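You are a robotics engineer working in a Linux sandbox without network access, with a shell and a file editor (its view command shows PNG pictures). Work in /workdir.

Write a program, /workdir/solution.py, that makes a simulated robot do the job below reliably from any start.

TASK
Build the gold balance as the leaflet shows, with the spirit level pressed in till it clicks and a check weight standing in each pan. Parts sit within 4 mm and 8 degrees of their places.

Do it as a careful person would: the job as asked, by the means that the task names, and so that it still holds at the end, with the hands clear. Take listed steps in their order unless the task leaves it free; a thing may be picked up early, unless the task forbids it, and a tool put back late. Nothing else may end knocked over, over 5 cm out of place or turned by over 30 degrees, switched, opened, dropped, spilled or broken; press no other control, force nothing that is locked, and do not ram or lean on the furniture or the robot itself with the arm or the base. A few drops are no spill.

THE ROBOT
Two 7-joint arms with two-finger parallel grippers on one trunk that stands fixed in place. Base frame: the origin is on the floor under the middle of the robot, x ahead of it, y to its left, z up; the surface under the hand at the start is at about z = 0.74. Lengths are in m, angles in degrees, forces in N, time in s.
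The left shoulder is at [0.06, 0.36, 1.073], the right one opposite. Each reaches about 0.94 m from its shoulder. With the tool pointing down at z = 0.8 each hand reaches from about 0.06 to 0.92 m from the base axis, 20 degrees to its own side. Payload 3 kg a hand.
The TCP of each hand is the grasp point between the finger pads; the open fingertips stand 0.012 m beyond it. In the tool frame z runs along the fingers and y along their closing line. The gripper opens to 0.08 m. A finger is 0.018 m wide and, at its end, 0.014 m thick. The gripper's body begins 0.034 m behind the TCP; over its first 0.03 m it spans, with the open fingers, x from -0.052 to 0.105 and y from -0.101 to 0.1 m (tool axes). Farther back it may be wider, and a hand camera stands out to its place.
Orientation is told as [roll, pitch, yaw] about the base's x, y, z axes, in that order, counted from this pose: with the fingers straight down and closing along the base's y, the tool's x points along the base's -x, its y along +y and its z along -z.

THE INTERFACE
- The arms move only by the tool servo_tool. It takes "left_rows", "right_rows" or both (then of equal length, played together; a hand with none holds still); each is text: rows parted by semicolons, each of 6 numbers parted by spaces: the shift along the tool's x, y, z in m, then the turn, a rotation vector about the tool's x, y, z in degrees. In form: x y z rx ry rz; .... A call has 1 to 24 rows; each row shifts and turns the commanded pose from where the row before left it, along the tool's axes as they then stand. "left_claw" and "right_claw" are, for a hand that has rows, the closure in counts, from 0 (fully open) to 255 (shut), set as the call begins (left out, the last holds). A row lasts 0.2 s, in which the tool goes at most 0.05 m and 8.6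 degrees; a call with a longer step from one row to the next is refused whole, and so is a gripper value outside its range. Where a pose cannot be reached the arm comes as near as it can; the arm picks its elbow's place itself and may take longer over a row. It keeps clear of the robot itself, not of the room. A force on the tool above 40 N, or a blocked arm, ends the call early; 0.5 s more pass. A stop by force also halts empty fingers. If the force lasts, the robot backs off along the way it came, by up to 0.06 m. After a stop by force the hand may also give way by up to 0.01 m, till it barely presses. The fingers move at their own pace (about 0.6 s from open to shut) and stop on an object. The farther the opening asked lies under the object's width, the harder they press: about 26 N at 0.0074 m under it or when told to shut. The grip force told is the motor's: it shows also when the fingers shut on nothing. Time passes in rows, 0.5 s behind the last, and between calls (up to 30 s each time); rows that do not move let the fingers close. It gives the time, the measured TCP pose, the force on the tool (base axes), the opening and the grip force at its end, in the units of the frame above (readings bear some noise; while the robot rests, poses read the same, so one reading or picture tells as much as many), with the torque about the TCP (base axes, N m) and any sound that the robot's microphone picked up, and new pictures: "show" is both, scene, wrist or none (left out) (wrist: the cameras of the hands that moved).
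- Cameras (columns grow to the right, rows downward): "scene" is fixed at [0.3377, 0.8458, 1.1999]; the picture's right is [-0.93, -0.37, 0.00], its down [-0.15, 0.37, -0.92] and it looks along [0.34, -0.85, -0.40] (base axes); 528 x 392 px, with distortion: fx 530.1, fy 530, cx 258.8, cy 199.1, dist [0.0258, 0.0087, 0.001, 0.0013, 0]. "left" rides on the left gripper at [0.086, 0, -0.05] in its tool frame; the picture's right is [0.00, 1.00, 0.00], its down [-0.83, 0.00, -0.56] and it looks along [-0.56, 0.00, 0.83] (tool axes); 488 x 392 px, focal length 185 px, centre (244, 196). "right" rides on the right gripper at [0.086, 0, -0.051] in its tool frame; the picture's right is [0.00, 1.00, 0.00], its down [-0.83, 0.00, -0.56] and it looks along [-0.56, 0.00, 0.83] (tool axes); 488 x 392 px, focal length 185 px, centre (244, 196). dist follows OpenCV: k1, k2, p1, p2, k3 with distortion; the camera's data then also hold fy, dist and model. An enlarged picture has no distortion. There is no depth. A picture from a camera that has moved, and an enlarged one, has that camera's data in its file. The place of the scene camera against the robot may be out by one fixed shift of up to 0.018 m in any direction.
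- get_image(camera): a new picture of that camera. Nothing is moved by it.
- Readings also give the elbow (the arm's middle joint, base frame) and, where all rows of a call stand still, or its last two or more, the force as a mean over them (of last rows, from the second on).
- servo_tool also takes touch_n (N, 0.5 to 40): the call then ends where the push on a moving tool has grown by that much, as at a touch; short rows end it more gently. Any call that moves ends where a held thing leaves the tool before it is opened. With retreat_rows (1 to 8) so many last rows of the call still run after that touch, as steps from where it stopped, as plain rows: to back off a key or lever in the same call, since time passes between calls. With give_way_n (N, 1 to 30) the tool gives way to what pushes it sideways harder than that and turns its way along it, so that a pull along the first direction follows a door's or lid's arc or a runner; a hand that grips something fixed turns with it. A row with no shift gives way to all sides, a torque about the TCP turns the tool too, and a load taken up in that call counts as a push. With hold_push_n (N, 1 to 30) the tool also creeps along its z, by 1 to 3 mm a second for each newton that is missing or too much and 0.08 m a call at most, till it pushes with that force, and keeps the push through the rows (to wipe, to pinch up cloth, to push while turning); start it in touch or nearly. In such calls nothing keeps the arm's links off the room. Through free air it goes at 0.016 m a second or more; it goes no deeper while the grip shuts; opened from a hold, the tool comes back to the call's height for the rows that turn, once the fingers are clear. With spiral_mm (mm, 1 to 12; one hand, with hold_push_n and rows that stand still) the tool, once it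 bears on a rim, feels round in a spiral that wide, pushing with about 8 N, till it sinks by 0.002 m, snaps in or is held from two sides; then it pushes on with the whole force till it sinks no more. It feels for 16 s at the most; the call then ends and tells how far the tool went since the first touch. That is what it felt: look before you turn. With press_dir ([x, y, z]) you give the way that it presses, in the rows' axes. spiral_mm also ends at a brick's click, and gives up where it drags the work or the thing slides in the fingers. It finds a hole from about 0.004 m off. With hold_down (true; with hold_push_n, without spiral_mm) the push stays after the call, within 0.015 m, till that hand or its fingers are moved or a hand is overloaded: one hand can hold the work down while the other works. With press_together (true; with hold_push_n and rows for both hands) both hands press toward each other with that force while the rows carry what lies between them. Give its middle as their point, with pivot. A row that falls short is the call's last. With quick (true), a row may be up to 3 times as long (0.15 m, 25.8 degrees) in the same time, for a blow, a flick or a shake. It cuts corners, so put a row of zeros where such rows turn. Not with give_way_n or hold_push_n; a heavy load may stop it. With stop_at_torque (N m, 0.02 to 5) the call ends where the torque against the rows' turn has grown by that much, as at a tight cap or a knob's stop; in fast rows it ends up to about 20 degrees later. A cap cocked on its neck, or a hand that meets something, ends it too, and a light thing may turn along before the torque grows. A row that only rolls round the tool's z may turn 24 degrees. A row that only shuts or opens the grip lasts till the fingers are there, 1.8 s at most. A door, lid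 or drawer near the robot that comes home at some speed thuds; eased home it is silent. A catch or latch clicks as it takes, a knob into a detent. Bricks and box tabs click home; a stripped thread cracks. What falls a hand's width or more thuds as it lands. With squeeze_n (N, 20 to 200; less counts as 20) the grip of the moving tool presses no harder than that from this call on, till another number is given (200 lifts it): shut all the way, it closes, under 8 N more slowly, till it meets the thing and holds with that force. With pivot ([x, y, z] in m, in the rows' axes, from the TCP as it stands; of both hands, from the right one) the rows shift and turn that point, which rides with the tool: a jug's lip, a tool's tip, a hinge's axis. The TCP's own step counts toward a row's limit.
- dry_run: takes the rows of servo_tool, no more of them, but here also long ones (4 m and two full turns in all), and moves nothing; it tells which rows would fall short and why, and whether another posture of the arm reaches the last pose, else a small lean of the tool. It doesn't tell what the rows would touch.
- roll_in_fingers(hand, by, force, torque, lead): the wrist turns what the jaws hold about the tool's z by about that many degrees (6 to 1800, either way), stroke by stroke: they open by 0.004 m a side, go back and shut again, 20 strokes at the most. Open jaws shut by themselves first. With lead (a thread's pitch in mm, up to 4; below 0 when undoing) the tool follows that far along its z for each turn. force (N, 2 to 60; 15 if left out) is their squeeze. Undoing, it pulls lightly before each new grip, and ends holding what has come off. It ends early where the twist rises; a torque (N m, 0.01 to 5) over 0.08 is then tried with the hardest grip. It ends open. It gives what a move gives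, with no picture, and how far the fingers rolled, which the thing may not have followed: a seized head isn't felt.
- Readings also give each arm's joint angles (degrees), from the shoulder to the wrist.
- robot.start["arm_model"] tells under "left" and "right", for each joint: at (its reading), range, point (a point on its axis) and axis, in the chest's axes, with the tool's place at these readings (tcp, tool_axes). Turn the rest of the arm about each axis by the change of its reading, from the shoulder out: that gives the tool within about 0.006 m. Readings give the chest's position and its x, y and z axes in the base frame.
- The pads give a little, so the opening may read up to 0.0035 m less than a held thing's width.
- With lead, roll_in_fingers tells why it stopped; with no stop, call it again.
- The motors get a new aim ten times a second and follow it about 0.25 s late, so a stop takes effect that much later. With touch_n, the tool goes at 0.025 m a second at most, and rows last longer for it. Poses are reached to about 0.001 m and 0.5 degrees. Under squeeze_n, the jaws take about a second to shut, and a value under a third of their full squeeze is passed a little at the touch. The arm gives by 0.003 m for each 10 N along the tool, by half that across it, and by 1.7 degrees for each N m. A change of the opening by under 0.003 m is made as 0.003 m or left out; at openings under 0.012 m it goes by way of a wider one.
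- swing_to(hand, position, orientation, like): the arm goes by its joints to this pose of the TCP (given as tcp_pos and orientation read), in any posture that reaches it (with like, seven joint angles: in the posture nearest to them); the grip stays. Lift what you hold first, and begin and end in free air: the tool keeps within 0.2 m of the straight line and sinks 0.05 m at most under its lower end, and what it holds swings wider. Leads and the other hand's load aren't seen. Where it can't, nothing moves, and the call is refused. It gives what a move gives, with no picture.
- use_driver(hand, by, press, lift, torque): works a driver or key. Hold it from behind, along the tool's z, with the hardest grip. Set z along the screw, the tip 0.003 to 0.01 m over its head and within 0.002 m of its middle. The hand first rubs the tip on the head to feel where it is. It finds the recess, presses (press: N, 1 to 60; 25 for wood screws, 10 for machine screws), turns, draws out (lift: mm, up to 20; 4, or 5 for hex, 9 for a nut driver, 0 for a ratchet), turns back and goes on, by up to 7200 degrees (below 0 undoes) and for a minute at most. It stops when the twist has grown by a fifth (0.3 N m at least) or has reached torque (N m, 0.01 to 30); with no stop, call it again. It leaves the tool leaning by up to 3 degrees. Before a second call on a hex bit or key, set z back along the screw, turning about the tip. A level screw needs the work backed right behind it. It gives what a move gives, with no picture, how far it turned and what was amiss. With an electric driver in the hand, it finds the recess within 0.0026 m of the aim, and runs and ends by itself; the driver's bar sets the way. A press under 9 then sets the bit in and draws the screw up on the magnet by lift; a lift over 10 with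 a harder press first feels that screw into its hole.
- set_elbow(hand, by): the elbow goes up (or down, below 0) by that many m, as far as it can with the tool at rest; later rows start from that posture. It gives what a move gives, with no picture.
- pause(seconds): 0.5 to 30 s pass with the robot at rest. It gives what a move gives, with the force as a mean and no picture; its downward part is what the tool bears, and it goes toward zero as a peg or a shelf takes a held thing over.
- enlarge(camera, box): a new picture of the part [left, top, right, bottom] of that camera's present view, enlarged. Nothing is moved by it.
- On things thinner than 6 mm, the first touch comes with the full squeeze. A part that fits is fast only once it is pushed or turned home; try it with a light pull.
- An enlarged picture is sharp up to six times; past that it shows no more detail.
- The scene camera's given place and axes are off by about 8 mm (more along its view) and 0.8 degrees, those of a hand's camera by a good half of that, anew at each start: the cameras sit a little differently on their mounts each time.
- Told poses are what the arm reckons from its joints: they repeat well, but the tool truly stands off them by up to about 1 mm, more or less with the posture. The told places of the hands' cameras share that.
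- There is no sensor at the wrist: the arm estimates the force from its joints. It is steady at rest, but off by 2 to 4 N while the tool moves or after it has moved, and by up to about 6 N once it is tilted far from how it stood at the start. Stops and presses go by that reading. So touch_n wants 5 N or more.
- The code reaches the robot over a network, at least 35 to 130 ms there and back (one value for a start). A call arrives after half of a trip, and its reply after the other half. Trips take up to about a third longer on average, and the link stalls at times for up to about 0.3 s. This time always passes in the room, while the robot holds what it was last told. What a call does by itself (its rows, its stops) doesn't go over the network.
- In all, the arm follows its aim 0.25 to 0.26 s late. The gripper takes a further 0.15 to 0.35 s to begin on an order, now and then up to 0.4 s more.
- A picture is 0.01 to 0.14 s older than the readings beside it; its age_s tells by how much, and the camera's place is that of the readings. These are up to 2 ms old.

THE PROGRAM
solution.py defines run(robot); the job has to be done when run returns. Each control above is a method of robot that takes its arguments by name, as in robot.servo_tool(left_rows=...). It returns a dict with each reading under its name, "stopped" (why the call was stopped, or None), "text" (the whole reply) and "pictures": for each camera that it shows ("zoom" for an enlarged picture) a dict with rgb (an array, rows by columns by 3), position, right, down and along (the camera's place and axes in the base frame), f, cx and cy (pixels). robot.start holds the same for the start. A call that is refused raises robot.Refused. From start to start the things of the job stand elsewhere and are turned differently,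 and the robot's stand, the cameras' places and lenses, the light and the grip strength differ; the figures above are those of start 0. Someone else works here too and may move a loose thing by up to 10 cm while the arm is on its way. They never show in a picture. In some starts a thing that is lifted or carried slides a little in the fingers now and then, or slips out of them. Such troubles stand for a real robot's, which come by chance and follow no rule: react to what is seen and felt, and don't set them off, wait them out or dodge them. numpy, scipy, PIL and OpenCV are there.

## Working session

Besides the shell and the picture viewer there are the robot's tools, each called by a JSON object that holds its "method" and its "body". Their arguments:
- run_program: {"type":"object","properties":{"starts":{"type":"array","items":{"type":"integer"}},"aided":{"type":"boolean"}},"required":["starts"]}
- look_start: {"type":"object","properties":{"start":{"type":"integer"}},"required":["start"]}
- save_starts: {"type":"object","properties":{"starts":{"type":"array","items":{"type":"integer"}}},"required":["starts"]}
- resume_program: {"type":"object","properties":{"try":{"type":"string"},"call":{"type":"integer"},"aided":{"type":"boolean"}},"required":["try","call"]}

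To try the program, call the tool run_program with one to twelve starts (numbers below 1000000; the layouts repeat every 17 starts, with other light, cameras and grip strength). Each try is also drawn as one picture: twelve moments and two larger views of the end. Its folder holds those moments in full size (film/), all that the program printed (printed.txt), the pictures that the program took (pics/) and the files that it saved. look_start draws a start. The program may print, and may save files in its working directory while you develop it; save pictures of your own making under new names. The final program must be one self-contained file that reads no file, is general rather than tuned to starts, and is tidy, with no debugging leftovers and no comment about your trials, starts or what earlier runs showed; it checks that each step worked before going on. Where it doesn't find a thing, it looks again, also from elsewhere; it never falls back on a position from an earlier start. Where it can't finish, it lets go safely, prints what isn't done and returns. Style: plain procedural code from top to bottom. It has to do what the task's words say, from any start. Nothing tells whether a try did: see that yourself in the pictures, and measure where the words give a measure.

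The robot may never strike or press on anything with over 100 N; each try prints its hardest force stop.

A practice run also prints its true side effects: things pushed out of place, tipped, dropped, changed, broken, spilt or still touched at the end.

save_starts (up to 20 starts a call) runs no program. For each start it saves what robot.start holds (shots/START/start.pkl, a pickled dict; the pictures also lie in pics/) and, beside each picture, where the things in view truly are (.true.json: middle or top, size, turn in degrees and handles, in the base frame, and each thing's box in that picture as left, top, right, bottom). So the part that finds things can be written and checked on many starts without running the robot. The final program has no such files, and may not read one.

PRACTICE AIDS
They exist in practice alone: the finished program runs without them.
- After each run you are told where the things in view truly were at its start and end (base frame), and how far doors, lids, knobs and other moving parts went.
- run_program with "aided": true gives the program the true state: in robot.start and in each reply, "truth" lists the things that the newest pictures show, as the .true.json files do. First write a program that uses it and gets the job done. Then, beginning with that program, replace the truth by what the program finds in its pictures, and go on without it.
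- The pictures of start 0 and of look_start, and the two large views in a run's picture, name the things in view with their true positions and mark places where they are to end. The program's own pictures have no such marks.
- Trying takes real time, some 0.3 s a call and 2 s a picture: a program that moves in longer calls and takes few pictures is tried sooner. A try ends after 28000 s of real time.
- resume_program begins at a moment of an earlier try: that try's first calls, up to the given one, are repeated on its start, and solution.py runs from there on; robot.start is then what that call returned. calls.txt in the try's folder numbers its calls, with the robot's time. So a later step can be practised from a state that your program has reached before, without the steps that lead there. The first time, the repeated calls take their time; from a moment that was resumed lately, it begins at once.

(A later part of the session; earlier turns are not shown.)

```bash
cd /workdir && cat src/70_work.py
```

```text
# ---------------------------------------------------------------- finding the job

def calibrate(robot, hand, wide_views):
    """Finds how the hand's camera sits, from views of the marble. Gives where that hand sees the base, or None."""
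    base = FIXTURES['base']
    point = apply(base, np.array([-10, 45 * SIDE[hand], 0]) * MM)
    over_parts = np.full(MAP_SIZE, table_height() + 0.1, np.float32)
    views = [view for view in wide_views if view['hand'] == hand and in_picture(view, project(view, point))]
    for extra in (0, 12):
        for twist, lean, roll in [(-70, 12, 0), (-75, 0, 0), (0, 0, -16), (0, 22, 0), (0, 0, 16), (85, 0, 0), (0, 0, 0)]:
            tool, cost = viewpoint(hand, point, twist + extra, over_parts, lean, roll)
            if np.isfinite(cost) and travel(robot, hand, tool, settle=4):
                views.insert(0, view_of(robot, hand, point, 75 * MM))
        height, misfit = solve_mount(views, base)
        guess = raised(base, height - base[2, 3])
        seen, quality = fit('base', guess, views, slack=(8, 8, 0.05, 0.01, 0.01, 2), reaches=(8, 4, 2, 1, 0.6))
        dev_note('calib', hand, height, misfit, quality, MOUNT_FIX[hand], seen, len(views))  #dev
        if misfit < 0.4 * MM and quality > 0.25:
            return seen
    return None


def follow_board(views):
    """If the views show that the board has been moved, notes it for all that is on it. Gives the move."""
    old, board = FIXTURES['board'], find_board(views)
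    if board is None or norm((board - old)[:2, 3]) + 0.3 * abs(board - old)[0, 1] < 12 * MM:
        return np.eye(4)
    guess = raised(board, old[2, 3] - board[2, 3])
    shift = fit('base', guess, views, slack=(8, 8, 0.05, 0.01, 0.01, 2), reaches=(8, 4, 2, 1))[0] @ inv(FIXTURES['base'])
    FIXTURES.update(base=shift @ FIXTURES['base'], board=shift @ old)
    for part in LOOSE + list(SEATED.values()):
        if (abs(apply(inv(old), part['pose'][:3, 3]) - SHAPES['board']['middle']) < SHAPES['board']['size'] / 2)[:2].all():
            part['pose'] = shift @ part['pose']
    dev_note('BOARD MOVED', shift)  #dev
    return shift


def find_job(robot):
    """Finds the board and the base, and calibrates both cameras there. Gives wide views of the table, or None."""
    for hand in HANDS:
        AIM[hand] = tool_pose(hand)
        LENS[hand] = make_view(hand, robot.start['pictures'][hand])
        LENS[hand]['mount'] = inv(AIM[hand]) @ LENS[hand]['told']
    for _ in range(3):
        views = survey(robot)
        board = find_board(views)
        if board is not None:
            break
    else:
        return None
    FIXTURES.update(base=board, board=board)
    left, right = (calibrate(robot, hand, views) for hand in HANDS)
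    if left is None or right is None:
        return None
    FIXTURES['base'] = left @ nudge(six_of(inv(left) @ right) / 2)
    for hand, seen in zip(HANDS, (left, right)):
        ARM_FIX[hand] = FIXTURES['base'][:3, 3] - seen[:3, 3]
        AIM[hand] = shifted(AIM[hand], ARM_FIX[hand])
    FIXTURES['board'] = fit('board', FIXTURES['base'], views, slack=(1, 1, 0.01, 0.01, 0.01, 0.3))[0]
    return views


def middle_of(part):
    return apply(part['pose'], SHAPES[part['kind']]['middle'])


def is_loose(part):
    return any(other is part for other in LOOSE)


def forget(part):
    LOOSE[:] = [other for other in LOOSE if other is not part]


def is_printed(part):
    """Whether what was taken for a part lies in the leaflet's sheet, and so is only a drawing."""
    x, y, z = apply(inv(FIXTURES['leaflet']) @ part['pose'], SHAPES[part['kind']]['skin']).T
    return ((x > -10 * MM) & (abs(y) < SHAPES['leaflet']['size'][1] / 2) & (z < 0)).mean() > 0.25


def locate(robot, part, again=True):
    """Looks at a loose part closely and notes what and where it is, or forgets it if it isn't there."""
    kind, where, merit, looked_at = part['kind'], part['pose'], 0, middle_of(part)
    guesses = [(kind, where)] + [(kind, seat) for seat, _ in open_seats(kind) if norm((seat - where)[:2, 3]) < 15 * MM]
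    views, cover = look_at(robot, kind, where, (-60, 0, 60), part.get('hand')), things(part)
    if views and 'hand' in part:
        kind, where, merit = best_fit(guesses, views, close_maps(views, looked_at), cover)
    if views and merit < 0.52:
        alike = next(group for group in LOOK_ALIKES if kind in group)
        kind, where, merit = identify([kind for kind in alike if kind in kinds_left()], guesses, views, cover)
    dev_located(guesses[0], kind, where, merit, views)  #dev
    part.update(kind=kind, pose=tidied(kind, where), margin=merit - LEAST_MERIT[MATERIAL[kind]])
    if again and part['margin'] > -0.1 and norm(middle_of(part) - looked_at) > 22 * MM:
        return locate(robot, part, False)
    there = part['margin'] > 0 and not is_printed(part)
    twins = [other for other in LOOSE if other is not part and norm(middle_of(other) - middle_of(part)) < 6 * MM]
    for gone in twins if there else [part]:
        forget(gone)
    return there


def steps_left():
    return [name for name in SEATS if name not in SEATED]


def kinds_left():
    return collections.Counter(SEATS[name][0] for name in steps_left())


def missing_kinds():
    return sorted((kinds_left() - collections.Counter(part['kind'] for part in LOOSE)).elements())


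def spot(kinds, views, ruled_out, on_balance):
    """Parts of these kinds, not known so far, that wide views seem to show: on the table, or also on what is built."""
    maps = [search_maps(view) for view in views]
    FIXTURES['leaflet'] = find_leaflet(maps)[0]
    for kind, where in things():
        if kind not in ('base', 'board'):
            explain_away(maps, kind, where)
    heights = ground_map([(part['kind'], part['pose']) for part in SEATED.values() if on_balance])
    area = np.repeat(FIXTURES['base'][:2, 3], 2) + WORK_AREA
    found = find_parts(kinds, maps, heights, area, ruled_out + [middle_of(part) for part in LOOSE])
    dev_found(found)  #dev
    return [dict(kind=kind, pose=where) for kind, where, _ in found]


def drop_surplus():
    """Forgets the loose parts that fitted worst, where there are more of a kind than the kit holds."""
    wanted = kinds_left()
    for part in sorted(LOOSE, key=lambda part: -part['margin']):
        wanted[part['kind']] -= 1
        if wanted[part['kind']] < 0:
            forget(part)


def take_stock(robot, attempts, views=None, doubted=()):
    """Searches the table, from other places each time, till all loose parts are known; in these views first.

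    For parts that are doubted, or that fit poorly when found, it looks for better ones."""
    ruled_out = []
    for attempt in range(attempts):
        kinds = missing_kinds() + [part['kind'] for part in doubted if attempt < 3 and is_loose(part)]
        if not kinds:
            break
        if attempt == 3:
            alike = [kind for group in LOOK_ALIKES for kind in group if set(group) & set(kinds)]
            LOOSE[:] = [part for part in LOOSE if part['kind'] not in alike]
            kinds, ruled_out = missing_kinds(), ruled_out[1:]
        if attempt or views is None:
            views = survey(robot)
            follow_board(views)
        parts = spot(kinds, views, ruled_out, on_balance=attempt == 2)
        LOOSE.extend(parts)
        for part in sorted(parts, key=lambda part: middle_of(part)[1]):
            place = middle_of(part)
            if not is_loose(part) or not locate(robot, part):
                ruled_out.append(place)
        drop_surplus()
        doubted = [*doubted, *(part for part in parts if is_loose(part) and part['margin'] < 0.11)]
    UNSEEN[:] = missing_kinds()


# ---------------------------------------------------------------- handling a part

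def holds(hand, width):
    lost = 'left the tool' in (READINGS['stopped'] or '')
    return not lost and max(width - 5 * MM, 0.8 * MM) < READINGS[hand + '_grip_width'] < width + 2 * MM


def let_go(robot, hand, width, out):
    move(robot, {hand: []}, settle=2, opening=opening_for(width))
    move(robot, {hand: [shifted(AIM[hand], out)]})


def close_on(robot, hand, part, tool, width, out):
    """Takes the open fingers in to the tool pose and shuts them; beside a flat part they feel for the ground first."""
    move(robot, {hand: [tool]}, settle=2, touch_n=8)
    if (tool_pose(hand) - tool)[:3, 3] @ unit(out) > 2.5 * MM:
        return
    top = apply(part['pose'], SHAPES[part['kind']]['skin'])[:, 2].max()
    if top - apply(tool, finger_skin(width))[:, 2].min() < 3 * MM:
        move(robot, {hand: [raised(tool, -6 * MM)]}, touch_n=6)
        move(robot, {hand: [raised(tool_pose(hand), 0.3 * MM)]}, settle=2)
    move(robot, {hand: []}, settle=2, opening=0)


def pick_up(robot, plan):
    """Takes the part in the planned grip. Gives its pose in the tool's frame, or None if it wasn't got."""
    hand, part, width, tool = plan['hand'], plan['part'], plan['width'], plan['pick']
    kind, planned = part['kind'], part['pose']
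    rise = sunk_by(tool[None], finger_skin(width), widened(height_map([(kind, planned)]), 10))[0] + 20 * MM
    out = plan.get('out', rise * UP)
    if not travel(robot, hand, shifted(tool, out), opening=opening_for(width)):
        MISSED.append(tool)
        return None
    view = view_of(robot, hand, middle_of(part), max(40 * MM, 0.5 * max(SHAPES[kind]['size']) + 15 * MM))
    where, quality = fit(kind, planned, [view], things(part), (0.7, 0.7, 0.2, 0.5, 0.5, 0.5), reaches=(1.5, 1, 0.6))
    dev_note('pregrasp@%d' % view['n'], kind, quality, (where - planned)[:3, 3] / MM)  #dev
    if quality < 0.45 and not part.get('checked'):
        part['checked'] = True
        return None
    if quality > 0.3:
        part['pose'], tool = where, where @ inv(planned) @ tool
    close_on(robot, hand, part, tool, width, out)
    miss = six_of(inv(tool_pose(hand)) @ tool)
    dev_note('grasped', READINGS[hand + '_grip_width'] / MM, width / MM, miss[:3] / MM)  #dev
    if 'out' in plan:
        plan['width'] = min(width, READINGS[hand + '_grip_width'] + 1 * MM)
    if holds(hand, plan['width']):
        return nudge(miss * [1, 0, 1, 0, 1, 0]) @ inv(plan['grip'])
    MISSED.append(tool)
    let_go(robot, hand, width, out)
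    return None


def seen_in_hand(kind, view, tool, hold):
    """The held part's pose in the tool's frame, as the view shows it: as gripped, sagged, or slid any way."""
    pads = tool @ pose((0, 0, 5 * MM)) @ turn('y', np.degrees(np.arctan2(-tool[2, 0], -tool[2, 2])))
    middle, reaches, fits = SHAPES[kind]['middle'], (6, 4, 2.5, 1.5, 1, 0.6), []
    for slack, first, doubt in [((0.7, 0.3, 0.5, 0.5, 1.5, 0.5), 3, 0), ((0.7, 0.3, 4, 0.5, 10, 0.5), 0, 0.07),
                                ((4, 0.3, 6, 0.5, 12, 0.5), 0, 0.13)]:
        where, quality = fit(kind, tool @ hold, [view], (), slack, reaches[first:], pads)
        rise = (apply(where, middle) - apply(tool @ hold, middle))[2]
        fits.append((quality - doubt - 0.1 * (rise > 2 * MM), where))
    dev_hand(kind, tool, hold, fits)  #dev
    return inv(tool) @ max(fits, key=lambda entry: entry[0])[1]


def seen_shift(part, parent, view, held):
    """How far the view shows the thing that the part goes on from where it was thought to be; None if not at all."""
    kind, where = ('base', FIXTURES['base']) if parent == 'base' else (SEATED[parent]['kind'], SEATED[parent]['pose'])
    cover = [(other, place) for other, place in things(part) if place is not where] + [(part['kind'], held)]
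    slack = (1, 1, 0.05, 0.05, 0.05, 0.2) if kind != 'beam' else (0.7, 0.7, 0.1, 2, 0.1, 0.5)
    seen, quality = fit(kind, where, [view], cover, slack, reaches=(2, 1.2, 0.7))
    dev_note('parent', kind, quality, (seen - where)[:3, 3] / MM)  #dev
    return seen @ inv(where) if quality > 0.28 else None


def lower_into(robot, hand, tool, depth, short):
    """Lowers the held part till it sits, feeling for the hole if it bears on the rim. Gives whether it got down."""
    limit = tool[2, 3] + short + min(4 * MM, 0.6 * depth or 4 * MM)
    if move(robot, {hand: [raised(tool, depth + 3 * MM)]}, settle=2, touch_n=8) and READINGS[hand + '_grip_width'] < MM:
        return False
    lag = np.clip((AIM[hand] - tool_pose(hand))[:3, 3], -1 * MM, 1 * MM) * [1, 1, 0]
    way = [shifted(raised(tool, height), lag) for height in (depth + 1.5 * MM, short or -4 * MM)]
    move(robot, {hand: way}, settle=1, touch_n=6)
    dev_note('lowered', (tool_pose(hand) - tool)[:3, 3] / MM, READINGS[hand + '_ft_force'])  #dev
    if depth and tool_pose(hand)[2, 3] > limit and READINGS[hand + '_grip_width'] > MM:
        move(robot, {hand: []}, settle=2, hold_push_n=9, spiral_mm=4, press_dir=(-AIM[hand][2, :3]).tolist())
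        dev_note('SPIRAL', (tool_pose(hand) - tool)[:3, 3] / MM, READINGS[hand + '_ft_force'])  #dev
    return tool_pose(hand)[2, 3] < limit


def way_back(plan):
    """A plan that takes the held part back to where it was."""
    kind, where = plan['part']['kind'], plan['part']['pose']
    homes = holder_places(kind) + open_seats(kind)
    depth = next((depth for place, depth in homes if norm((place - where)[:3, 3]) < 8 * MM), 0)
    return plan | dict(goal=where, depth=depth, short=0, tilt=np.eye(4), onto=None)


def leave(robot, plan, hold):
    """Lets go, and notes where the part should be now. Gives whether it was still in the hand."""
    hand, part = plan['hand'], plan['part']
    where, kept = tool_pose(hand) @ hold, holds(hand, plan['width'])
    if kept:
        where = raised(where @ inv(plan['tilt']), -plan['short'])
    else:
        dev_note('DROPPED', READINGS[hand + '_grip_width'] / MM, where)  #dev
        where = set_down(part['kind'], where[None], height_map(things(part)))[0]
    part.update(pose=where, hand=hand, checked=False)
    let_go(robot, hand, plan['width'], 20 * MM * UP)
    return kept


def put_down(robot, plan, hold):
    """Carries the held part to the plan's goal, or back if it won't go there. Gives whether it stayed in the hand."""
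    hand, part, width, back = plan['hand'], plan['part'], plan['width'], way_back(plan)
    kind = part['kind']
    for attempt in range(5):
        arrived = travel(robot, hand, raised(plan['goal'] @ inv(hold), plan['depth'] + 14 * MM), part, hold)
        if not holds(hand, width):
            break
        if arrived or plan is back:
            tool, goal = tool_pose(hand), plan['goal']
            middle = apply(tool @ hold, SHAPES[kind]['middle'])
            view = view_of(robot, hand, middle - 15 * MM * UP, max(45 * MM, max(SHAPES[kind]['size']) / 2 + 25 * MM))
            hold = seen_in_hand(kind, view, tool, hold)
            shift = seen_shift(part, plan['onto'], view, tool @ hold) if plan['onto'] else np.eye(4)
            if shift is None and not attempt:
                shift = follow_board(survey(robot, opening=None))
                plan, back = (way | dict(goal=shift @ way['goal']) for way in (plan, back))
                continue
            seen = goal if shift is None else pose(apply(shift, goal[:3, 3]), goal[:3, :3])
            if lower_into(robot, hand, seen @ inv(hold), plan['depth'], plan['short']) or not holds(hand, width):
                break
        if plan is not back and attempt >= (2 if arrived else 1):
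            dev_note('TAKING BACK')  #dev
            MISSED.append(plan['goal'] @ inv(hold))
            plan = back
    return leave(robot, plan, hold)


def draw_out(robot, plan, hold):
    """Draws a caught part out the way the hand came and leaves it at the plan's goal. Gives whether it got there."""
    hand, tool, lifted = plan['hand'], plan['goal'] @ inv(hold), raised(AIM[plan['hand']], 3 * MM)
    if move(robot, {hand: [lifted, shifted(lifted, plan['out'])]}, touch_n=10):
        MISSED.append(plan['pick'])
        plan['part']['pose'] = tool_pose(hand) @ hold
        let_go(robot, hand, plan['width'], (lifted - AIM[hand])[:3, 3] + plan['out'])
        return False
    if travel(robot, hand, raised(tool, 20 * MM), plan['part'], hold):
        move(robot, {hand: [tool]}, settle=1, touch_n=6)
    return leave(robot, plan, hold)


def carry_out(robot, plan):
    """Moves a part as planned, then looks where it is; and at the balance, if the part fell near that."""
    dev_plan(plan['part'], plan)  #dev
    part, hold = plan['part'], pick_up(robot, plan)
    fell = hold is not None and not (draw_out if 'out' in plan else put_down)(robot, plan, hold)
    x, y, _ = apply(inv(FIXTURES['base']), middle_of(part))
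    locate(robot, part)
    if fell and abs(x) < 0.07 and abs(y) < 0.16:
        inspect(robot)


def level_clicked():
    return any('snap' in sound or 'click' in sound for sound in HEARD)


def press_home(robot, part):
    """Presses the level down with the shut fingertips till it clicks."""
    top = apply(part['pose'], SHAPES['level']['size'] * UP)
    hand, heights = max(HANDS, key=lambda hand: SIDE[hand] * top[1]), widened(height_map(things(part)), 12)
    twists = np.arange(-90, 91, 15)
    tools = stances(hand, np.tile(top + 12.3 * MM * UP, (len(twists), 1)), np.zeros((len(twists), 3)), twists)
    tool = tools[np.argmin(strain(hand, tools) + 20 * ramp(sunk_by(tools, SHAPES['hand']['skin'], heights), -0.015, 0.01))]
    travel(robot, hand, raised(tool, 10 * MM), settle=4, opening=0)
    for force in (20, 27):
        move(robot, {hand: [raised(tool, -25 * MM)]}, touch_n=force)
        move(robot, {hand: [raised(tool, 4 * MM)]})
        if level_clicked():
            break
    move(robot, {hand: [raised(tool, 30 * MM)]})


# ---------------------------------------------------------------- the steps

def sits(part, name):
    """Whether a part is in its place."""
    seat, mouth = seat_pose(name), SEATS[name][3] * MM * UP
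    turned = min(np.degrees(norm(rotation_vector(inv(seat) @ part['pose'] @ spin))) for spin in spins_of(part['kind']))
    if SHAPES[part['kind']]['round']:
        turned = degrees_between(part['pose'][:3, 2], UP)
    gap = apply(part['pose'], mouth) - apply(seat, mouth)
    if norm(gap) < 0.03: dev_note('off seat', name, gap / MM, turned)  #dev
    return norm(gap[:2]) < 3 * MM and abs(gap[2]) < 2.8 * MM and turned < 6.5


def settled(part, name):
    """Notes a part as seated, with its axes the way of its seat's."""
    part['pose'] = max(part['pose'] @ spins_of(part['kind']), key=lambda where: where[:3, 1] @ seat_pose(name)[:3, 1])
    forget(part)
    SEATED[name] = part


def inspect(robot):
    """Looks whether the parts that lie loosely on the balance still sit; those that don't are loose again."""
    covered = [SEATS[name][1] for name in SEATED if SEATS[name][0] == 'pan']
    for name in [name for name in SEATS if name in SEATED and SEATS[name][1] != 'base' and name not in covered]:
        part = SEATED[name]
        views = look_at(robot, part['kind'], part['pose'], (-40, 40), part.get('hand'))
        where, quality = fit(part['kind'], part['pose'], views, things(part), (1.5, 1.5, 1, 3, 3, 3))
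        dev_note('inspected', name, quality, (where - part['pose'])[:3, 3] / MM)  #dev
        if quality < 0.3 or not sits(part | dict(pose=where), name):
            LOOSE.append(SEATED.pop(name))
            if locate(robot, part) and sits(part, name):
                settled(part, name)


def loose_parts(robot, name):
    """The loose parts that would do for a step, nearest to its seat first. Parts that have gone are searched for."""
    kind = SEATS[name][0]
    if not any(part['kind'] == kind for part in LOOSE):
        take_stock(robot, 5)
    elif missing_kinds() != UNSEEN:
        take_stock(robot, 3)
    parts = [part for part in LOOSE if part['kind'] == kind]
    return sorted(parts, key=lambda part: norm(middle_of(part) - seat_pose(name)[:3, 3]))


def work_on(robot, name, counts):
    """Does the next thing toward a step, counting how it goes. Gives whether it is worth going on."""
    parts = loose_parts(robot, name)
    if not parts:
        return False
    if not sits(parts[0], name):
        regrip = counts['direct'] == 3
        plan = plan_for_step(robot, parts, name, direct=not regrip)
        counts['direct'] = 0 if regrip else counts['direct'] + bool(plan and plan['onto'])
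        if plan:
            carry_out(robot, plan)
        else:
            dev_plan(parts[0], None)  #dev
            counts['stuck'] += 1
            locate(robot, parts[0])
    elif SEATS[name][0] == 'level' and counts['presses'] < (1 if level_clicked() else 3):
        counts['presses'] += 1
        press_home(robot, parts[0])
        locate(robot, parts[0])
    else:
        settled(parts[0], name)
        dev_note('STEP', name, READINGS['t'])  #dev
        return True
    counts['moves'] += 1
    if counts['moves'] == 7 or counts['stuck'] == 1 and not counts['recounts']:
        counts['recounts'] += 1
        take_stock(robot, 2, doubted=parts)
    return counts['moves'] < 16 and counts['stuck'] < 3


def gather_early(robot):
    """Fetches those parts to the front that the growing balance would hem in."""
    for part in list(LOOSE):
        for _ in range(3):
            if not is_loose(part) or not gets_hemmed_in(part):
                break
            if plan := plan_for_step(robot, [part], seat_of(part['kind']), False, [(FIXTURES['base'][:3, 3], 0.13)]):
                carry_out(robot, plan)


def build(robot):
    """Does the steps in their order, looks the balance over, and does again what has come undone."""
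    counts = collections.defaultdict(collections.Counter)
    for _ in range(3):
        while steps_left():
            if not work_on(robot, steps_left()[0], counts[steps_left()[0]]):
                return
        inspect(robot)
        if not steps_left():
            return


def run(robot):
    READINGS.update(robot.start)
    views = find_job(robot)
    if views:
        take_stock(robot, 4, views)
        gather_early(robot)
        build(robot)
    for hand in HANDS:
        park(robot, hand)
    if not level_clicked():
        print('The spirit level was not heard to click.')
    print('Not set in: ' + ', '.join(steps_left()) + '.' if steps_left() else 'The balance is built.')
```

```bash
cd /workdir && cat src/60_plan.py
```

```text
# ---------------------------------------------------------------- planning how to move a part

def spins_of(kind):
    """The turns about its axis that leave a part as it was."""
    step = 22.5 if SHAPES[kind]['round'] else 180 if kind == 'beam' else 360
    return np.array([turn('z', angle) for angle in np.arange(0, 360, step)])


def tidied(kind, where):
    """The same pose of a part, told with a collar's upper end up and a round part's x pointing downward."""
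    if kind == 'collar' and where[2, 2] < 0:
        where = end_for_end(kind, where)
    return where @ turn('z', np.degrees(np.arctan2(-where[2, 1], -where[2, 0])) * SHAPES[kind]['round'])


def opening_for(width):
    return np.clip(width + 10 * MM, 15 * MM, 80 * MM)


def fouling(kind, grips, width):
    """How far the shut fingers would reach into the part where it is wider than at the grip."""
    depths = []
    for some in np.array_split(inv(grips).astype(np.float32), len(grips) // 300 + 1):
        x, y, z = np.moveaxis(apply_each(some, SHAPES[kind]['fine_skin']), 2, 0)
        in_way = (abs(x) < 10 * MM) & (abs(y) > width / 2 + 1 * MM) & (z > -25 * MM)
        depths.append(np.where(in_way, 12.9 * MM - z, 0).max(1))
    return np.maximum(np.concatenate(depths), 0)


def grips_of(kind, where, closing, width, low, high):
    """Tool poses in the part's frame, with the pads on the area from low to high."""
    sides = [turn('z', spin + 90 * (closing == 'x')) for spin in np.arange(0, 360, 22.5 if SHAPES[kind]['round'] else 180)]
    if closing == 'z':
        sides = [turn('x', 90), turn('x', -90)]
    turns = np.array([side @ turn('y', angle) @ DOWN for side in sides for angle in np.arange(0, 360, 5)])
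    turns = turns[(where @ turns)[:, 2, 2] < -0.57]
    inset = np.minimum(7 * MM, (high - low) / 2)
    grips = [pose(point) @ one @ pose((0, 0, -3 * MM)) for point in grid(low + inset, high - inset, 10 * MM) for one in turns]
    return np.array(grips).reshape(-1, 4, 4)


def purchase(grips, low, high):
    """How long a stretch of the area from low to high lies between the pads, and how far in from their tips."""
    x, _, z = np.moveaxis(apply_each(inv(grips), grid(low, high, 1 * MM)), 2, 0)
    inside = (abs(x) < 8.5 * MM) & (z > -5 * MM) & (z < 11.7 * MM)
    spans = [np.where(inside, along, -1).max(1) - np.where(inside, along, 1).min(1) for along in (x, z)]
    return np.hypot(*spans) * inside.any(1), 12.3 * MM - np.where(inside, z, 1).min(1)


def drawn_back(grips, wheres, by):
    """The grips, moved between the pads so that the tool comes up by that much."""
    upward = (wheres @ grips)[:, 2, :3] * [1, 0, 1]
    steps = upward * (np.maximum(by, 0) / (upward ** 2).sum(1))[:, None]
    moved = grips.copy()
    moved[:, :3, 3] += np.einsum('nij,nj->ni', grips[:, :3, :3], steps)
    return moved


def obstacle_maps(obstacles, tight=False):
    """Height maps: bare, with the room that the fingers and the hand need, and with the room that they would like."""
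    heights = height_map(obstacles)
    rooms = dict(fingers=(1, 0.7), hand=(2, 0.5)) if tight else dict(fingers=(2, 1.5), hand=(6, 3))
    rooms |= {'bare': (0, 0), 'easy fingers': (6, 1), 'easy hand': (18, 12)}
    return {name: widened(heights, beside) + above * MM for name, (beside, above) in rooms.items()}


def own_map(kind, where):
    """The room that the hand needs round the part that it holds."""
    return widened(height_map([(kind, where)], under=0), 6) + 3 * MM


def slid(tools, axis, by):
    """The tools, each moved along one of its own axes."""
    moved = tools.copy()
    moved[:, :3, 3] += tools[:, :3, axis] * np.reshape(by, (-1, 1))
    return moved


def lift_needed(tools, widths, maps, own=0):
    """How far tools must rise for the hand to clear the maps and the part's own, with the fingers shut or open."""
    fingers = [sunk_by(slid(tools @ side, 1, gaps / 2), SHAPES['finger']['skin'], maps['fingers'])
               for side in finger_poses(0) for gaps in (widths, opening_for(widths))]
    return np.max([*fingers, sunk_by(tools, SHAPES['hand']['skin'], np.maximum(maps['hand'], own))], 0)


def crowding(tools, width, maps):
    """What it costs to come near other things, or near a pose that has failed."""
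    costs = ramp(sunk_by(tools, finger_skin(opening_for(width)), maps['easy fingers']), 0, 6 * MM)
    costs += ramp(sunk_by(tools, SHAPES['hand']['skin'], maps['easy hand']), 0, 22 * MM)
    for missed in MISSED:
        costs += 2 * (abs((tools - missed) * [1, 1, 1, 20]).max((1, 2)) < 0.3)
    return costs


def pickups(kind, where, maps):
    """The ways to pick a part up, in sets by hand and grip. A far part may be tipped a little by the shutting jaws."""
    sets, middle = [], SHAPES[kind]['middle']
    own = own_map(kind, where)
    for hand, (number, (closing, *sizes)), tip in itertools.product(HANDS, enumerate(GRIPS[kind]), (0, 9)):
        width, low, high = (np.array(size) * MM for size in sizes)
        outward = (where[:3, 3] - SHOULDER[hand]) * [1, 1, 0]
        if tip and (norm(outward) < 0.76 or closing != 'z'):
            continue
        taken = where @ pose(middle) @ turn(np.cross(outward, UP) @ where[:3, :3], tip) @ pose(-middle)
        grips = grips_of(kind, taken, closing, width, low, high)
        grips = grips[np.isfinite(strain(hand, taken @ grips))] if len(grips) else grips
        if not len(grips):
            continue
        grips[:, :3, 3] -= grips[:, :3, 2] * fouling(kind, grips, width)[:, None]
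        grips = drawn_back(grips, taken, lift_needed(taken @ grips, width, maps, own))
        costs = strain(hand, taken @ grips) + crowding(taken @ grips, width, maps)
        costs += tip / 3 + 2 * max(number + 1 - EQUAL_GRIPS.get(kind, 1), 0)
        usable = (purchase(grips, low, high)[0] > 3.5 * MM) & np.isfinite(costs)
        if usable.any():
            sets.append(dict(hand=hand, width=width, area=(low, high), taken=taken, own=own, grips=grips[usable],
                             costs=costs[usable]))
    return sets


def tilts_for(kind, grips, most):
    """For each grip, a tilt of the standing part on the rim of its foot that lets the tool lean less."""
    pointing = grips[:, :3, 2]
    angles = np.clip(np.degrees(np.arccos(np.clip(-pointing[:, 2:], -1, 1))) - 30, 0, most)
    rims = unit(pointing * [1, 1, 0]) * 0.45 * SHAPES[kind]['size'][0]
    turns = Rotation.from_rotvec(unit(np.cross(UP, rims)) * angles, degrees=True)
    tilts = np.tile(np.eye(4), (len(grips), 1, 1))
    tilts[:, :3, :3], tilts[:, :3, 3] = turns.as_matrix(), rims - turns.apply(rims)
    return tilts


def plans_for(kind, sets, goal, depth, maps):
    """Ways to take a part to the goal in one of the grips, cheapest first.

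    Into a deep hole it may slide the last bit, and on a level spot a squat one may be let go tilted."""
    plans, goals, own = [], goal @ spins_of(kind), own_map(kind, goal)
    most_tilt = SELF_RIGHTING.get(kind, 0) if not depth and goal[2, 2] > 0.99 else 0
    for way in sets:
        hand, width = way['hand'], way['width']
        grips = np.repeat(way['grips'], len(goals), 0)
        tilts = np.repeat(tilts_for(kind, way['grips'], most_tilt), len(goals), 0)
        ends = np.tile(goals, (len(way['grips']), 1, 1)) @ tilts
        costs = np.repeat(way['costs'], len(goals)) + 1.5 * strain(hand, ends @ grips) + 5 * (1 - tilts[:, 2, 2])
        best = np.argsort(costs)[:min(3000, np.isfinite(costs).sum())]
        if not len(best):
            continue
        grips, tilts, ends, costs = grips[best], tilts[best], ends[best], costs[best]
        lifts = lift_needed(ends @ grips, width, maps, own)
        shorts = np.clip(lifts - 3 * MM, 0, 6 * MM) * (depth > 25 * MM)
        grips = drawn_back(grips, ends, lifts - shorts)
        held, inset = purchase(grips, *way['area'])
        costs += 3 * ramp(held, 12 * MM, 3 * MM) ** 2 + 3 * ramp(inset, 5 * MM, 0) ** 2 + shorts / (6 * MM)
        best = np.flatnonzero(held > 3.5 * MM)[:600]
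        if not len(best):
            continue
        grips, tilts, ends, costs, shorts = grips[best], tilts[best], ends[best], costs[best], shorts[best]
        clear = lift_needed(way['taken'] @ grips, width, maps, way['own']) < 0.5 * MM
        clear &= fouling(kind, grips, width) < 0.3 * MM
        costs += crowding(raised(ends @ grips, shorts), width, maps)
        costs += norm(grips[:, :3, 3] - SHAPES[kind]['middle'], axis=1) / 0.04
        plans += [dict(hand=hand, width=width, pick=way['taken'] @ grips[i], grip=grips[i], goal=ends[i], depth=depth,
                       short=shorts[i], tilt=tilts[i], cost=costs[i]) for i in np.flatnonzero(clear)]
    return sorted(plans, key=lambda plan: plan['cost'])


def first_in_reach(robot, part, plans):
    """The cheapest plan for a part that the arm can follow; one like a plan that it can't isn't tried."""
    refused, heights = [], skyline(part) if plans else None
    for plan in plans:
        hand, pick, place = plan['hand'], plan['pick'], plan['goal'] @ plan['grip']
        if any(hand == other and abs(ends - [pick, place]).max() < 0.3 for other, ends in refused):
            continue
        start = shifted(pick, plan.get('out', 0))
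        there = route_to(hand, AIM[hand], start, riders(0.08), heights) + [pick, start] * ('out' in plan)
        onward = route_to(hand, start, place, riders(plan['width'], part, inv(plan['grip'])), heights)
        if in_reach(robot, hand, there + onward):
            return plan
        refused.append((hand, np.array([pick, place])))
        if len(refused) == 12:
            break
    return None


def free_spots(heights, near, radius, shun):
    """Bare, level spots on the board and the marble with that much room, nearest to a point first."""
    board = FIXTURES['board']
    spots = apply(board, grid((-0.175, -0.33, 0), (0.035, 0.33, 0), 15 * MM))
    cells, room = cells_of(spots), int(radius / MM)
    spots[:, 2] = height_map(FIXTURES.items())[cells]
    free = np.maximum(widened(heights, room)[cells] - spots[:, 2], spots[:, 2] + widened(-heights, room)[cells]) < 0.5 * MM
    free &= np.minimum(abs(spots[:, 2] - board[2, 3]), abs(spots[:, 2] - board[2, 3] - BOARD_TOP * MM)) < 2 * MM
    holes = [(seat_pose(name)[:3, 3], radius + 10 * MM) for name in SEATS if SEATS[name][1] == 'base']
    for place, distance in holes + shun:
        free &= norm((spots - place)[:, :2], axis=1) > distance
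    chosen = []
    for spot in sorted(spots[free], key=lambda spot: norm(spot - near)):
        if all(norm(spot - other) > 50 * MM for other in chosen):
            chosen.append(spot)
    return chosen


def open_ground(part, seat, heights, radius, shun):
    """Free spots where both hands get at a part well."""
    near = np.array([min(FIXTURES['board'][0, 3] - 0.14, 0.6), (seat[1, 3] + part['pose'][1, 3]) / 4, seat[2, 3]])
    return free_spots(heights, near, radius, [(part['pose'][:3, 3], 25 * MM), *shun])


def stopovers(part, seat, heights, shun):
    """Poses in which a part can be left to be gripped anew, each with its depth: upright ones and lying ones."""
    kind, board, size = part['kind'], FIXTURES['board'], SHAPES[part['kind']]['size']
    upright, lying = [], []
    if kind not in ('carrier', 'pointer', 'plate'):
        spots = open_ground(part, seat, heights, norm(size[:2]) / 2 + 5 * MM, shun)
        spots = spots[:4] + [spot for spot in spots[4:] if spot[2] > board[2, 3] - 5 * MM][:3]
        upright = [(pose(spot, board[:3, :3]), 0) for spot in spots]
    for place, depth in holder_places(kind):
        empty = heights[cells_of(place[:3, 3])] < place[2, 3] + depth + 3 * MM
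        if empty and all(norm((place[:3, 3] - spot)[:2]) > gap for spot, gap in [(part['pose'][:3, 3], 5 * MM), *shun]):
            upright.append((place, depth))
    rests = sorted((rest for rest in RESTS[kind] if abs(rest[2, 2]) < 0.3),
                   key=lambda rest: -rest[2, :3] @ part['pose'][2, :3])[:2 if kind == 'pillar' else 1]
    spots = open_ground(part, seat, heights, max(size) / 2 + 10 * MM, shun)
    spots, headings = [spot for spot in spots if spot[2] < board[2, 3] - 5 * MM][:4], (90, -90, 135, -135, 180, 45, -45)
    if kind == 'plate':
        spots, headings = apply(board, np.array(PERCHES) * MM), (180, 0)
    for spot, rest, heading in itertools.product(spots, rests, headings):
        yaw = heading - np.degrees(np.arctan2(rest[1, 2], rest[0, 2]))
        place = poses_at(kind, spot[None], rest, [yaw], 'bulk' if kind == 'plate' else 'middle')
        place = raised(place, sunk_by(place, SHAPES[kind]['fine_skin'], heights))[0]
        if apply(place, SHAPES[kind]['skin'])[:, 2].min() < spot[2] + 2 * MM:
            lying.append((place, 0))
    return upright, lying


def way_aside(robot, part, name, sets, maps, shun):
    """A plan that takes the part to a stopover from which it can get to its seat, or None."""
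    kind, seat, depth = part['kind'], seat_pose(name), SEATS[name][3] * MM
    upright, lying = stopovers(part, seat, maps['bare'], shun)
    onward = [stop for stop in upright if plans_for(kind, pickups(kind, stop[0], maps), seat, depth, maps)]
    for stop in onward + lying:
        plans = plans_for(kind, sets, *stop, maps)
        further = pickups(kind, stop[0], maps) if plans else []
        goals = [(seat, depth)] + onward * int(stop[0][2, 2] < 0.9) if further else []
        if any(first_in_reach(robot, part, plans_for(kind, further, *goal, maps)) for goal in goals):
            if plan := first_in_reach(robot, part, plans):
                return plan
    return None


def next_move(robot, part, name, direct=True, shun=(), without=(), tight=False):
    """A plan that takes the part to its seat or else to a stopover, away from the (place, distance) to shun; or None.

    It may be asked what would be without some other parts."""
    kind, parent, _, depth = SEATS[name]
    maps = obstacle_maps(things(part, *without), tight)
    sets = pickups(kind, part['pose'], maps)
    if not sets:
        return None
    plan = direct and first_in_reach(robot, part, plans_for(kind, sets, seat_pose(name), depth * MM, maps))
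    if plan:
        return plan | dict(part=part, onto=parent)
    plan = way_aside(robot, part, name, sets, maps, shun)
    return plan and plan | dict(part=part, onto=None)


# ---------------------------------------------------------------- planning how to fetch a part that lies awkwardly

def tool_turns(heading):
    """Attitudes of the tool, all round and at many leans; with whether its jaws are level."""
    angles = np.array(list(itertools.product(heading + np.arange(0, 360, 15), range(-60, 61, 10), range(-40, 41, 20))))
    turns = np.tile(np.eye(4), (len(angles), 1, 1))
    turns[:, :3, :3] = Rotation.from_euler('ZYX', angles, degrees=True).as_matrix() @ DOWN[:3, :3]
    return turns, angles[:, 2] == 0


def spans_between(kind, grips, depth):
    """For each grip, from where to where the part reaches along the closing line, in the fingers' way to that depth."""
    spans = []
    for some in np.array_split(inv(grips).astype(np.float32), len(grips) // 300 + 1):
        x, y, z = np.moveaxis(apply_each(some, SHAPES[kind]['fine_skin']), 2, 0)
        between_jaws = (abs(x) < 9.5 * MM) & (z > -34 * MM) & (z < depth)
        spans.append([np.where(between_jaws, y, 0.1).min(1), np.where(between_jaws, y, -0.1).max(1)])
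    return np.hstack(spans)


def overturning(kind, tilts):
    """What it costs to leave a part tilted that far, given the cosines."""
    return np.maximum(np.degrees(np.arccos(np.clip(tilts, -1, 1))) - OVERTURNED.get(kind, 100), 0) / 4


def catches(hand, part, maps):
    """Ways to catch hold of a part with jaws that may first turn it into line: tool poses, widths and costs."""
    kind, where, shape = part['kind'], part['pose'], SHAPES[part['kind']]
    longest = 1 if kind == 'beam' else 2
    turns, level = tool_turns(np.degrees(np.arctan2(where[1, longest], where[0, longest])))
    x, y, z = abs(turns[:, :3, 1] @ where[:3, :3]).T
    skews = np.degrees(np.arccos(np.minimum(np.maximum(np.hypot(x, y) if shape['round'] else np.maximum(x, y), z), 1)))
    alongs = np.linspace(-0.3, 0.3, 5) * shape['size'][longest] if shape['size'][longest] > 40 * MM else [0]
    lengthwise = y if kind == 'beam' else z
    gentle = np.minimum(lengthwise, np.sqrt(abs(1 - lengthwise ** 2))) * shape['size'][longest] < 24 * MM
    picks = itertools.product(np.flatnonzero(gentle & (level | (skews < 12))), alongs, (-5 * MM, 0, 5 * MM))
    index, alongs, asides = np.array(list(picks)).T
    tools, points = turns[index.astype(int)], apply(where, shape['bulk']) + np.outer(alongs, where[:3, longest])
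    tools[:, :3, 3] = points + asides[:, None] * unit(np.cross(tools[:, :3, 1], UP)) - 3 * MM * tools[:, :3, 2]
    best_tilts = np.arccos(np.clip(-tools[:, :3, 2] @ where[:3, 2], -1, 1)) - np.radians(50)
    costs = strain(hand, tools, 61) + (skews[index.astype(int)] / 20) ** 2 + 3 * abs(alongs) / max(shape['size'])
    costs += overturning(kind, np.cos(np.maximum(best_tilts, 0)))
    tools, points, costs = (values[np.isfinite(costs)] for values in (tools, points, costs))
    if not len(tools):
        return []
    for _ in range(2):
        low, high = spans_between(kind, inv(where) @ tools, np.inf)
        tools, widths = slid(tools, 1, (low + high) / 2), high - low
        tools = raised(tools, np.maximum(lift_needed(tools, widths, maps, own_map(kind, where)), 0))
    low, high = spans_between(kind, inv(where) @ tools, 11 * MM)
    x, _, z = np.einsum('ni,nij->jn', points - tools[:, :3, 3], tools[:, :3, :3])
    margins = np.minimum(9 * MM - abs(x), 12.3 * MM - z)
    costs += 4 * ramp(margins, 5 * MM, 0) ** 2 + crowding(tools, 20 * MM, maps)
    usable = (abs(high - low - widths) < 1 * MM) & (margins > 0.5 * MM) & (widths > 0) & (widths < 73 * MM)
    return [(costs[i], hand, tools[i], widths[i]) for i in np.flatnonzero(usable)]


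def overhang_maps(parts):
    """The heights of the underside and of the top of some parts, with the room that the hand needs."""
    underside, top = (widened(height_map([(part['kind'], flip @ part['pose']) for part in parts], under=0), 4) + 3 * MM
                      for flip in (pose(2 * UP, np.diag([1, 1, -1])), np.eye(4)))
    return 2 - underside, top


def way_out(part, tool, width, maps, underside, top, own):
    """A shift, up or back, that takes the tool from the part to where it can go straight up; or None."""
    hand, load = riders(opening_for(width)), apply(inv(tool) @ part['pose'], SHAPES[part['kind']]['skin'])
    for direction in (UP, -tool[:3, 2], unit(-tool[:3, 2] * [1, 1, 0.3])):
        shifts = np.outer(10 * MM * np.arange(12), direction)
        tools = np.array([shifted(tool, shift) for shift in shifts])
        cloud = apply_each(tools, np.r_[hand, load])
        heights, cells = cloud[..., 2], cells_of(cloud)
        snags = sunk_by(tools, load, maps['bare'])
        blocked = ((heights > underside[cells]) & (heights < top[cells])).any(1) | (snags > max(snags[0], 0) + 3 * MM)
        blocked |= sunk_by(tools, hand, maps['fingers']) > 0.5 * MM
        free = (heights > top[cells]).all(1) & (sunk_by(tools, hand, own) < -10 * MM) & (np.cumsum(blocked) == 0)
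        if free.any():
            return shifts[free.argmax()]
    return None


def release(hand, part, tool, width, spots, maps):
    """The best pose in which to let go of a caught part over one of the spots: as it lay, or tipped back; and its cost."""
    kind, hold = part['kind'], inv(tool) @ part['pose']
    turns = tool_turns(0)[0]
    ups = (turns @ hold)[:, 2, :3]
    costs = overturning(kind, ups[:, 2]) + np.degrees(np.arccos(np.clip(ups @ part['pose'][2, :3], -1, 1))) / 20
    tools, costs = np.tile(turns, (len(spots), 1, 1)), np.tile(costs, len(spots))
    tools[:, :3, 3] = np.repeat(spots, len(turns), 0) - tools[:, :3, :3] @ apply(hold, SHAPES[kind]['middle'])
    costs += strain(hand, tools) + np.repeat(np.arange(len(spots)), len(turns)) / 4
    tools = raised(tools, sunk_by(tools @ hold, SHAPES[kind]['skin'], height_map([], under=spots[0][2])))
    costs[sunk_by(tools @ hold, SHAPES[kind]['skin'], maps['easy fingers']) > 3 * MM] = np.inf
    best = np.argsort(costs)[:300]
    tools = tools[best]
    falls = np.maximum(lift_needed(tools, width, maps), 0)
    costs = costs[best] + falls / (4 * MM) + crowding(raised(tools, falls), width, maps)
    return raised(tools, falls)[costs.argmin()] @ hold, costs.min()


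def fetching_move(robot, part, name, shun=()):
    """A plan that draws a part out from where it lies and leaves it in the open; or None."""
    upper = [SEATED[seat] for seat in SEATED if SEATS[seat][1] != 'base']
    floor, maps = obstacle_maps(things(part, *upper), tight=True), obstacle_maps(things(part))
    layers = floor, *overhang_maps(upper), own_map(part['kind'], part['pose'])
    size = SHAPES[part['kind']]['size']
    spots = open_ground(part, seat_pose(name), maps['bare'], max(size) / 2 + 14 * MM, shun) if max(size) < 0.1 else []
    spots = spots or open_ground(part, seat_pose(name), maps['bare'], 20 * MM, shun)
    spots, plans = [spot for spot in spots if spot[2] < FIXTURES['board'][2, 3] - 5 * MM][:7], []
    ways = sorted((way for hand in HANDS for way in catches(hand, part, floor)), key=lambda way: way[0]) if spots else []
    for cost, hand, tool, width in ways:
        if any(hand == plan['hand'] and abs(plan['pick'] - tool).max() < 0.3 for plan in plans):
            continue
        if (out := way_out(part, tool, width, *layers)) is not None:
            goal, more = release(hand, part, tool, width, spots, maps)
            plans.append(dict(hand=hand, width=width, pick=tool, grip=inv(part['pose']) @ tool, goal=goal, depth=0,
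                              short=0, tilt=np.eye(4), cost=cost + more, part=part, onto=None, out=out))
        if len(plans) == 10:
            break
    return first_in_reach(robot, part, sorted((plan for plan in plans if plan['cost'] < 99), key=lambda plan: plan['cost']))


# ---------------------------------------------------------------- choosing the next move

def seat_of(kind):
    """The name of the first empty seat for a kind of part."""
    return next(name for name in SEATS if SEATS[name][0] == kind and name not in SEATED)


def room_making_move(robot, part, name):
    """A plan that takes away a loose part which keeps the hand from this one or from its seat; or None."""
    places = np.array([part['pose'][:3, 3], seat_pose(name)[:3, 3]])
    gaps = [norm((places - other['pose'][:3, 3])[:, :2], axis=1).min() - max(SHAPES[other['kind']]['size'])
            for other in LOOSE]
    near = [LOOSE[index] for index in np.argsort(gaps) if gaps[index] < 0.08 and LOOSE[index] is not part]
    for count, other in enumerate(near, 1):
        if next_move(robot, part, name, without=near[:count]):
            seat, shun = seat_of(other['kind']), [(place, 0.125) for place in places]
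            return next_move(robot, other, seat, False, shun) or fetching_move(robot, other, seat, shun)
    return None


def plan_for_step(robot, parts, name, direct=True, shun=()):
    """The next move toward a step: of one of its parts, of something in the way, with little room, or into the open."""
    ways = [*(functools.partial(next_move, robot, part, name, direct, shun) for part in parts),
            functools.partial(room_making_move, robot, parts[0], name),
            *(functools.partial(next_move, robot, part, name, direct, shun, tight=True) for part in parts),
            *(functools.partial(fetching_move, robot, part, name, shun) for part in parts)]
    return next(filter(None, (way() for way in ways)), None)


def gets_hemmed_in(part):
    """Whether the parts that are set in before this one would make it much harder to pick up."""
    kind, names = part['kind'], list(SEATS)
    before = [(SEATS[name][0], seat_pose(name)) for name in names[:names.index(seat_of(kind))]]
    now, later = (min((way['costs'].min() for way in pickups(kind, part['pose'], obstacle_maps(obstacles))), default=np.inf)
                  for obstacles in (FIXTURES.items(), list(FIXTURES.items()) + before))
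    return later > max(now + 1.5, 3)
```

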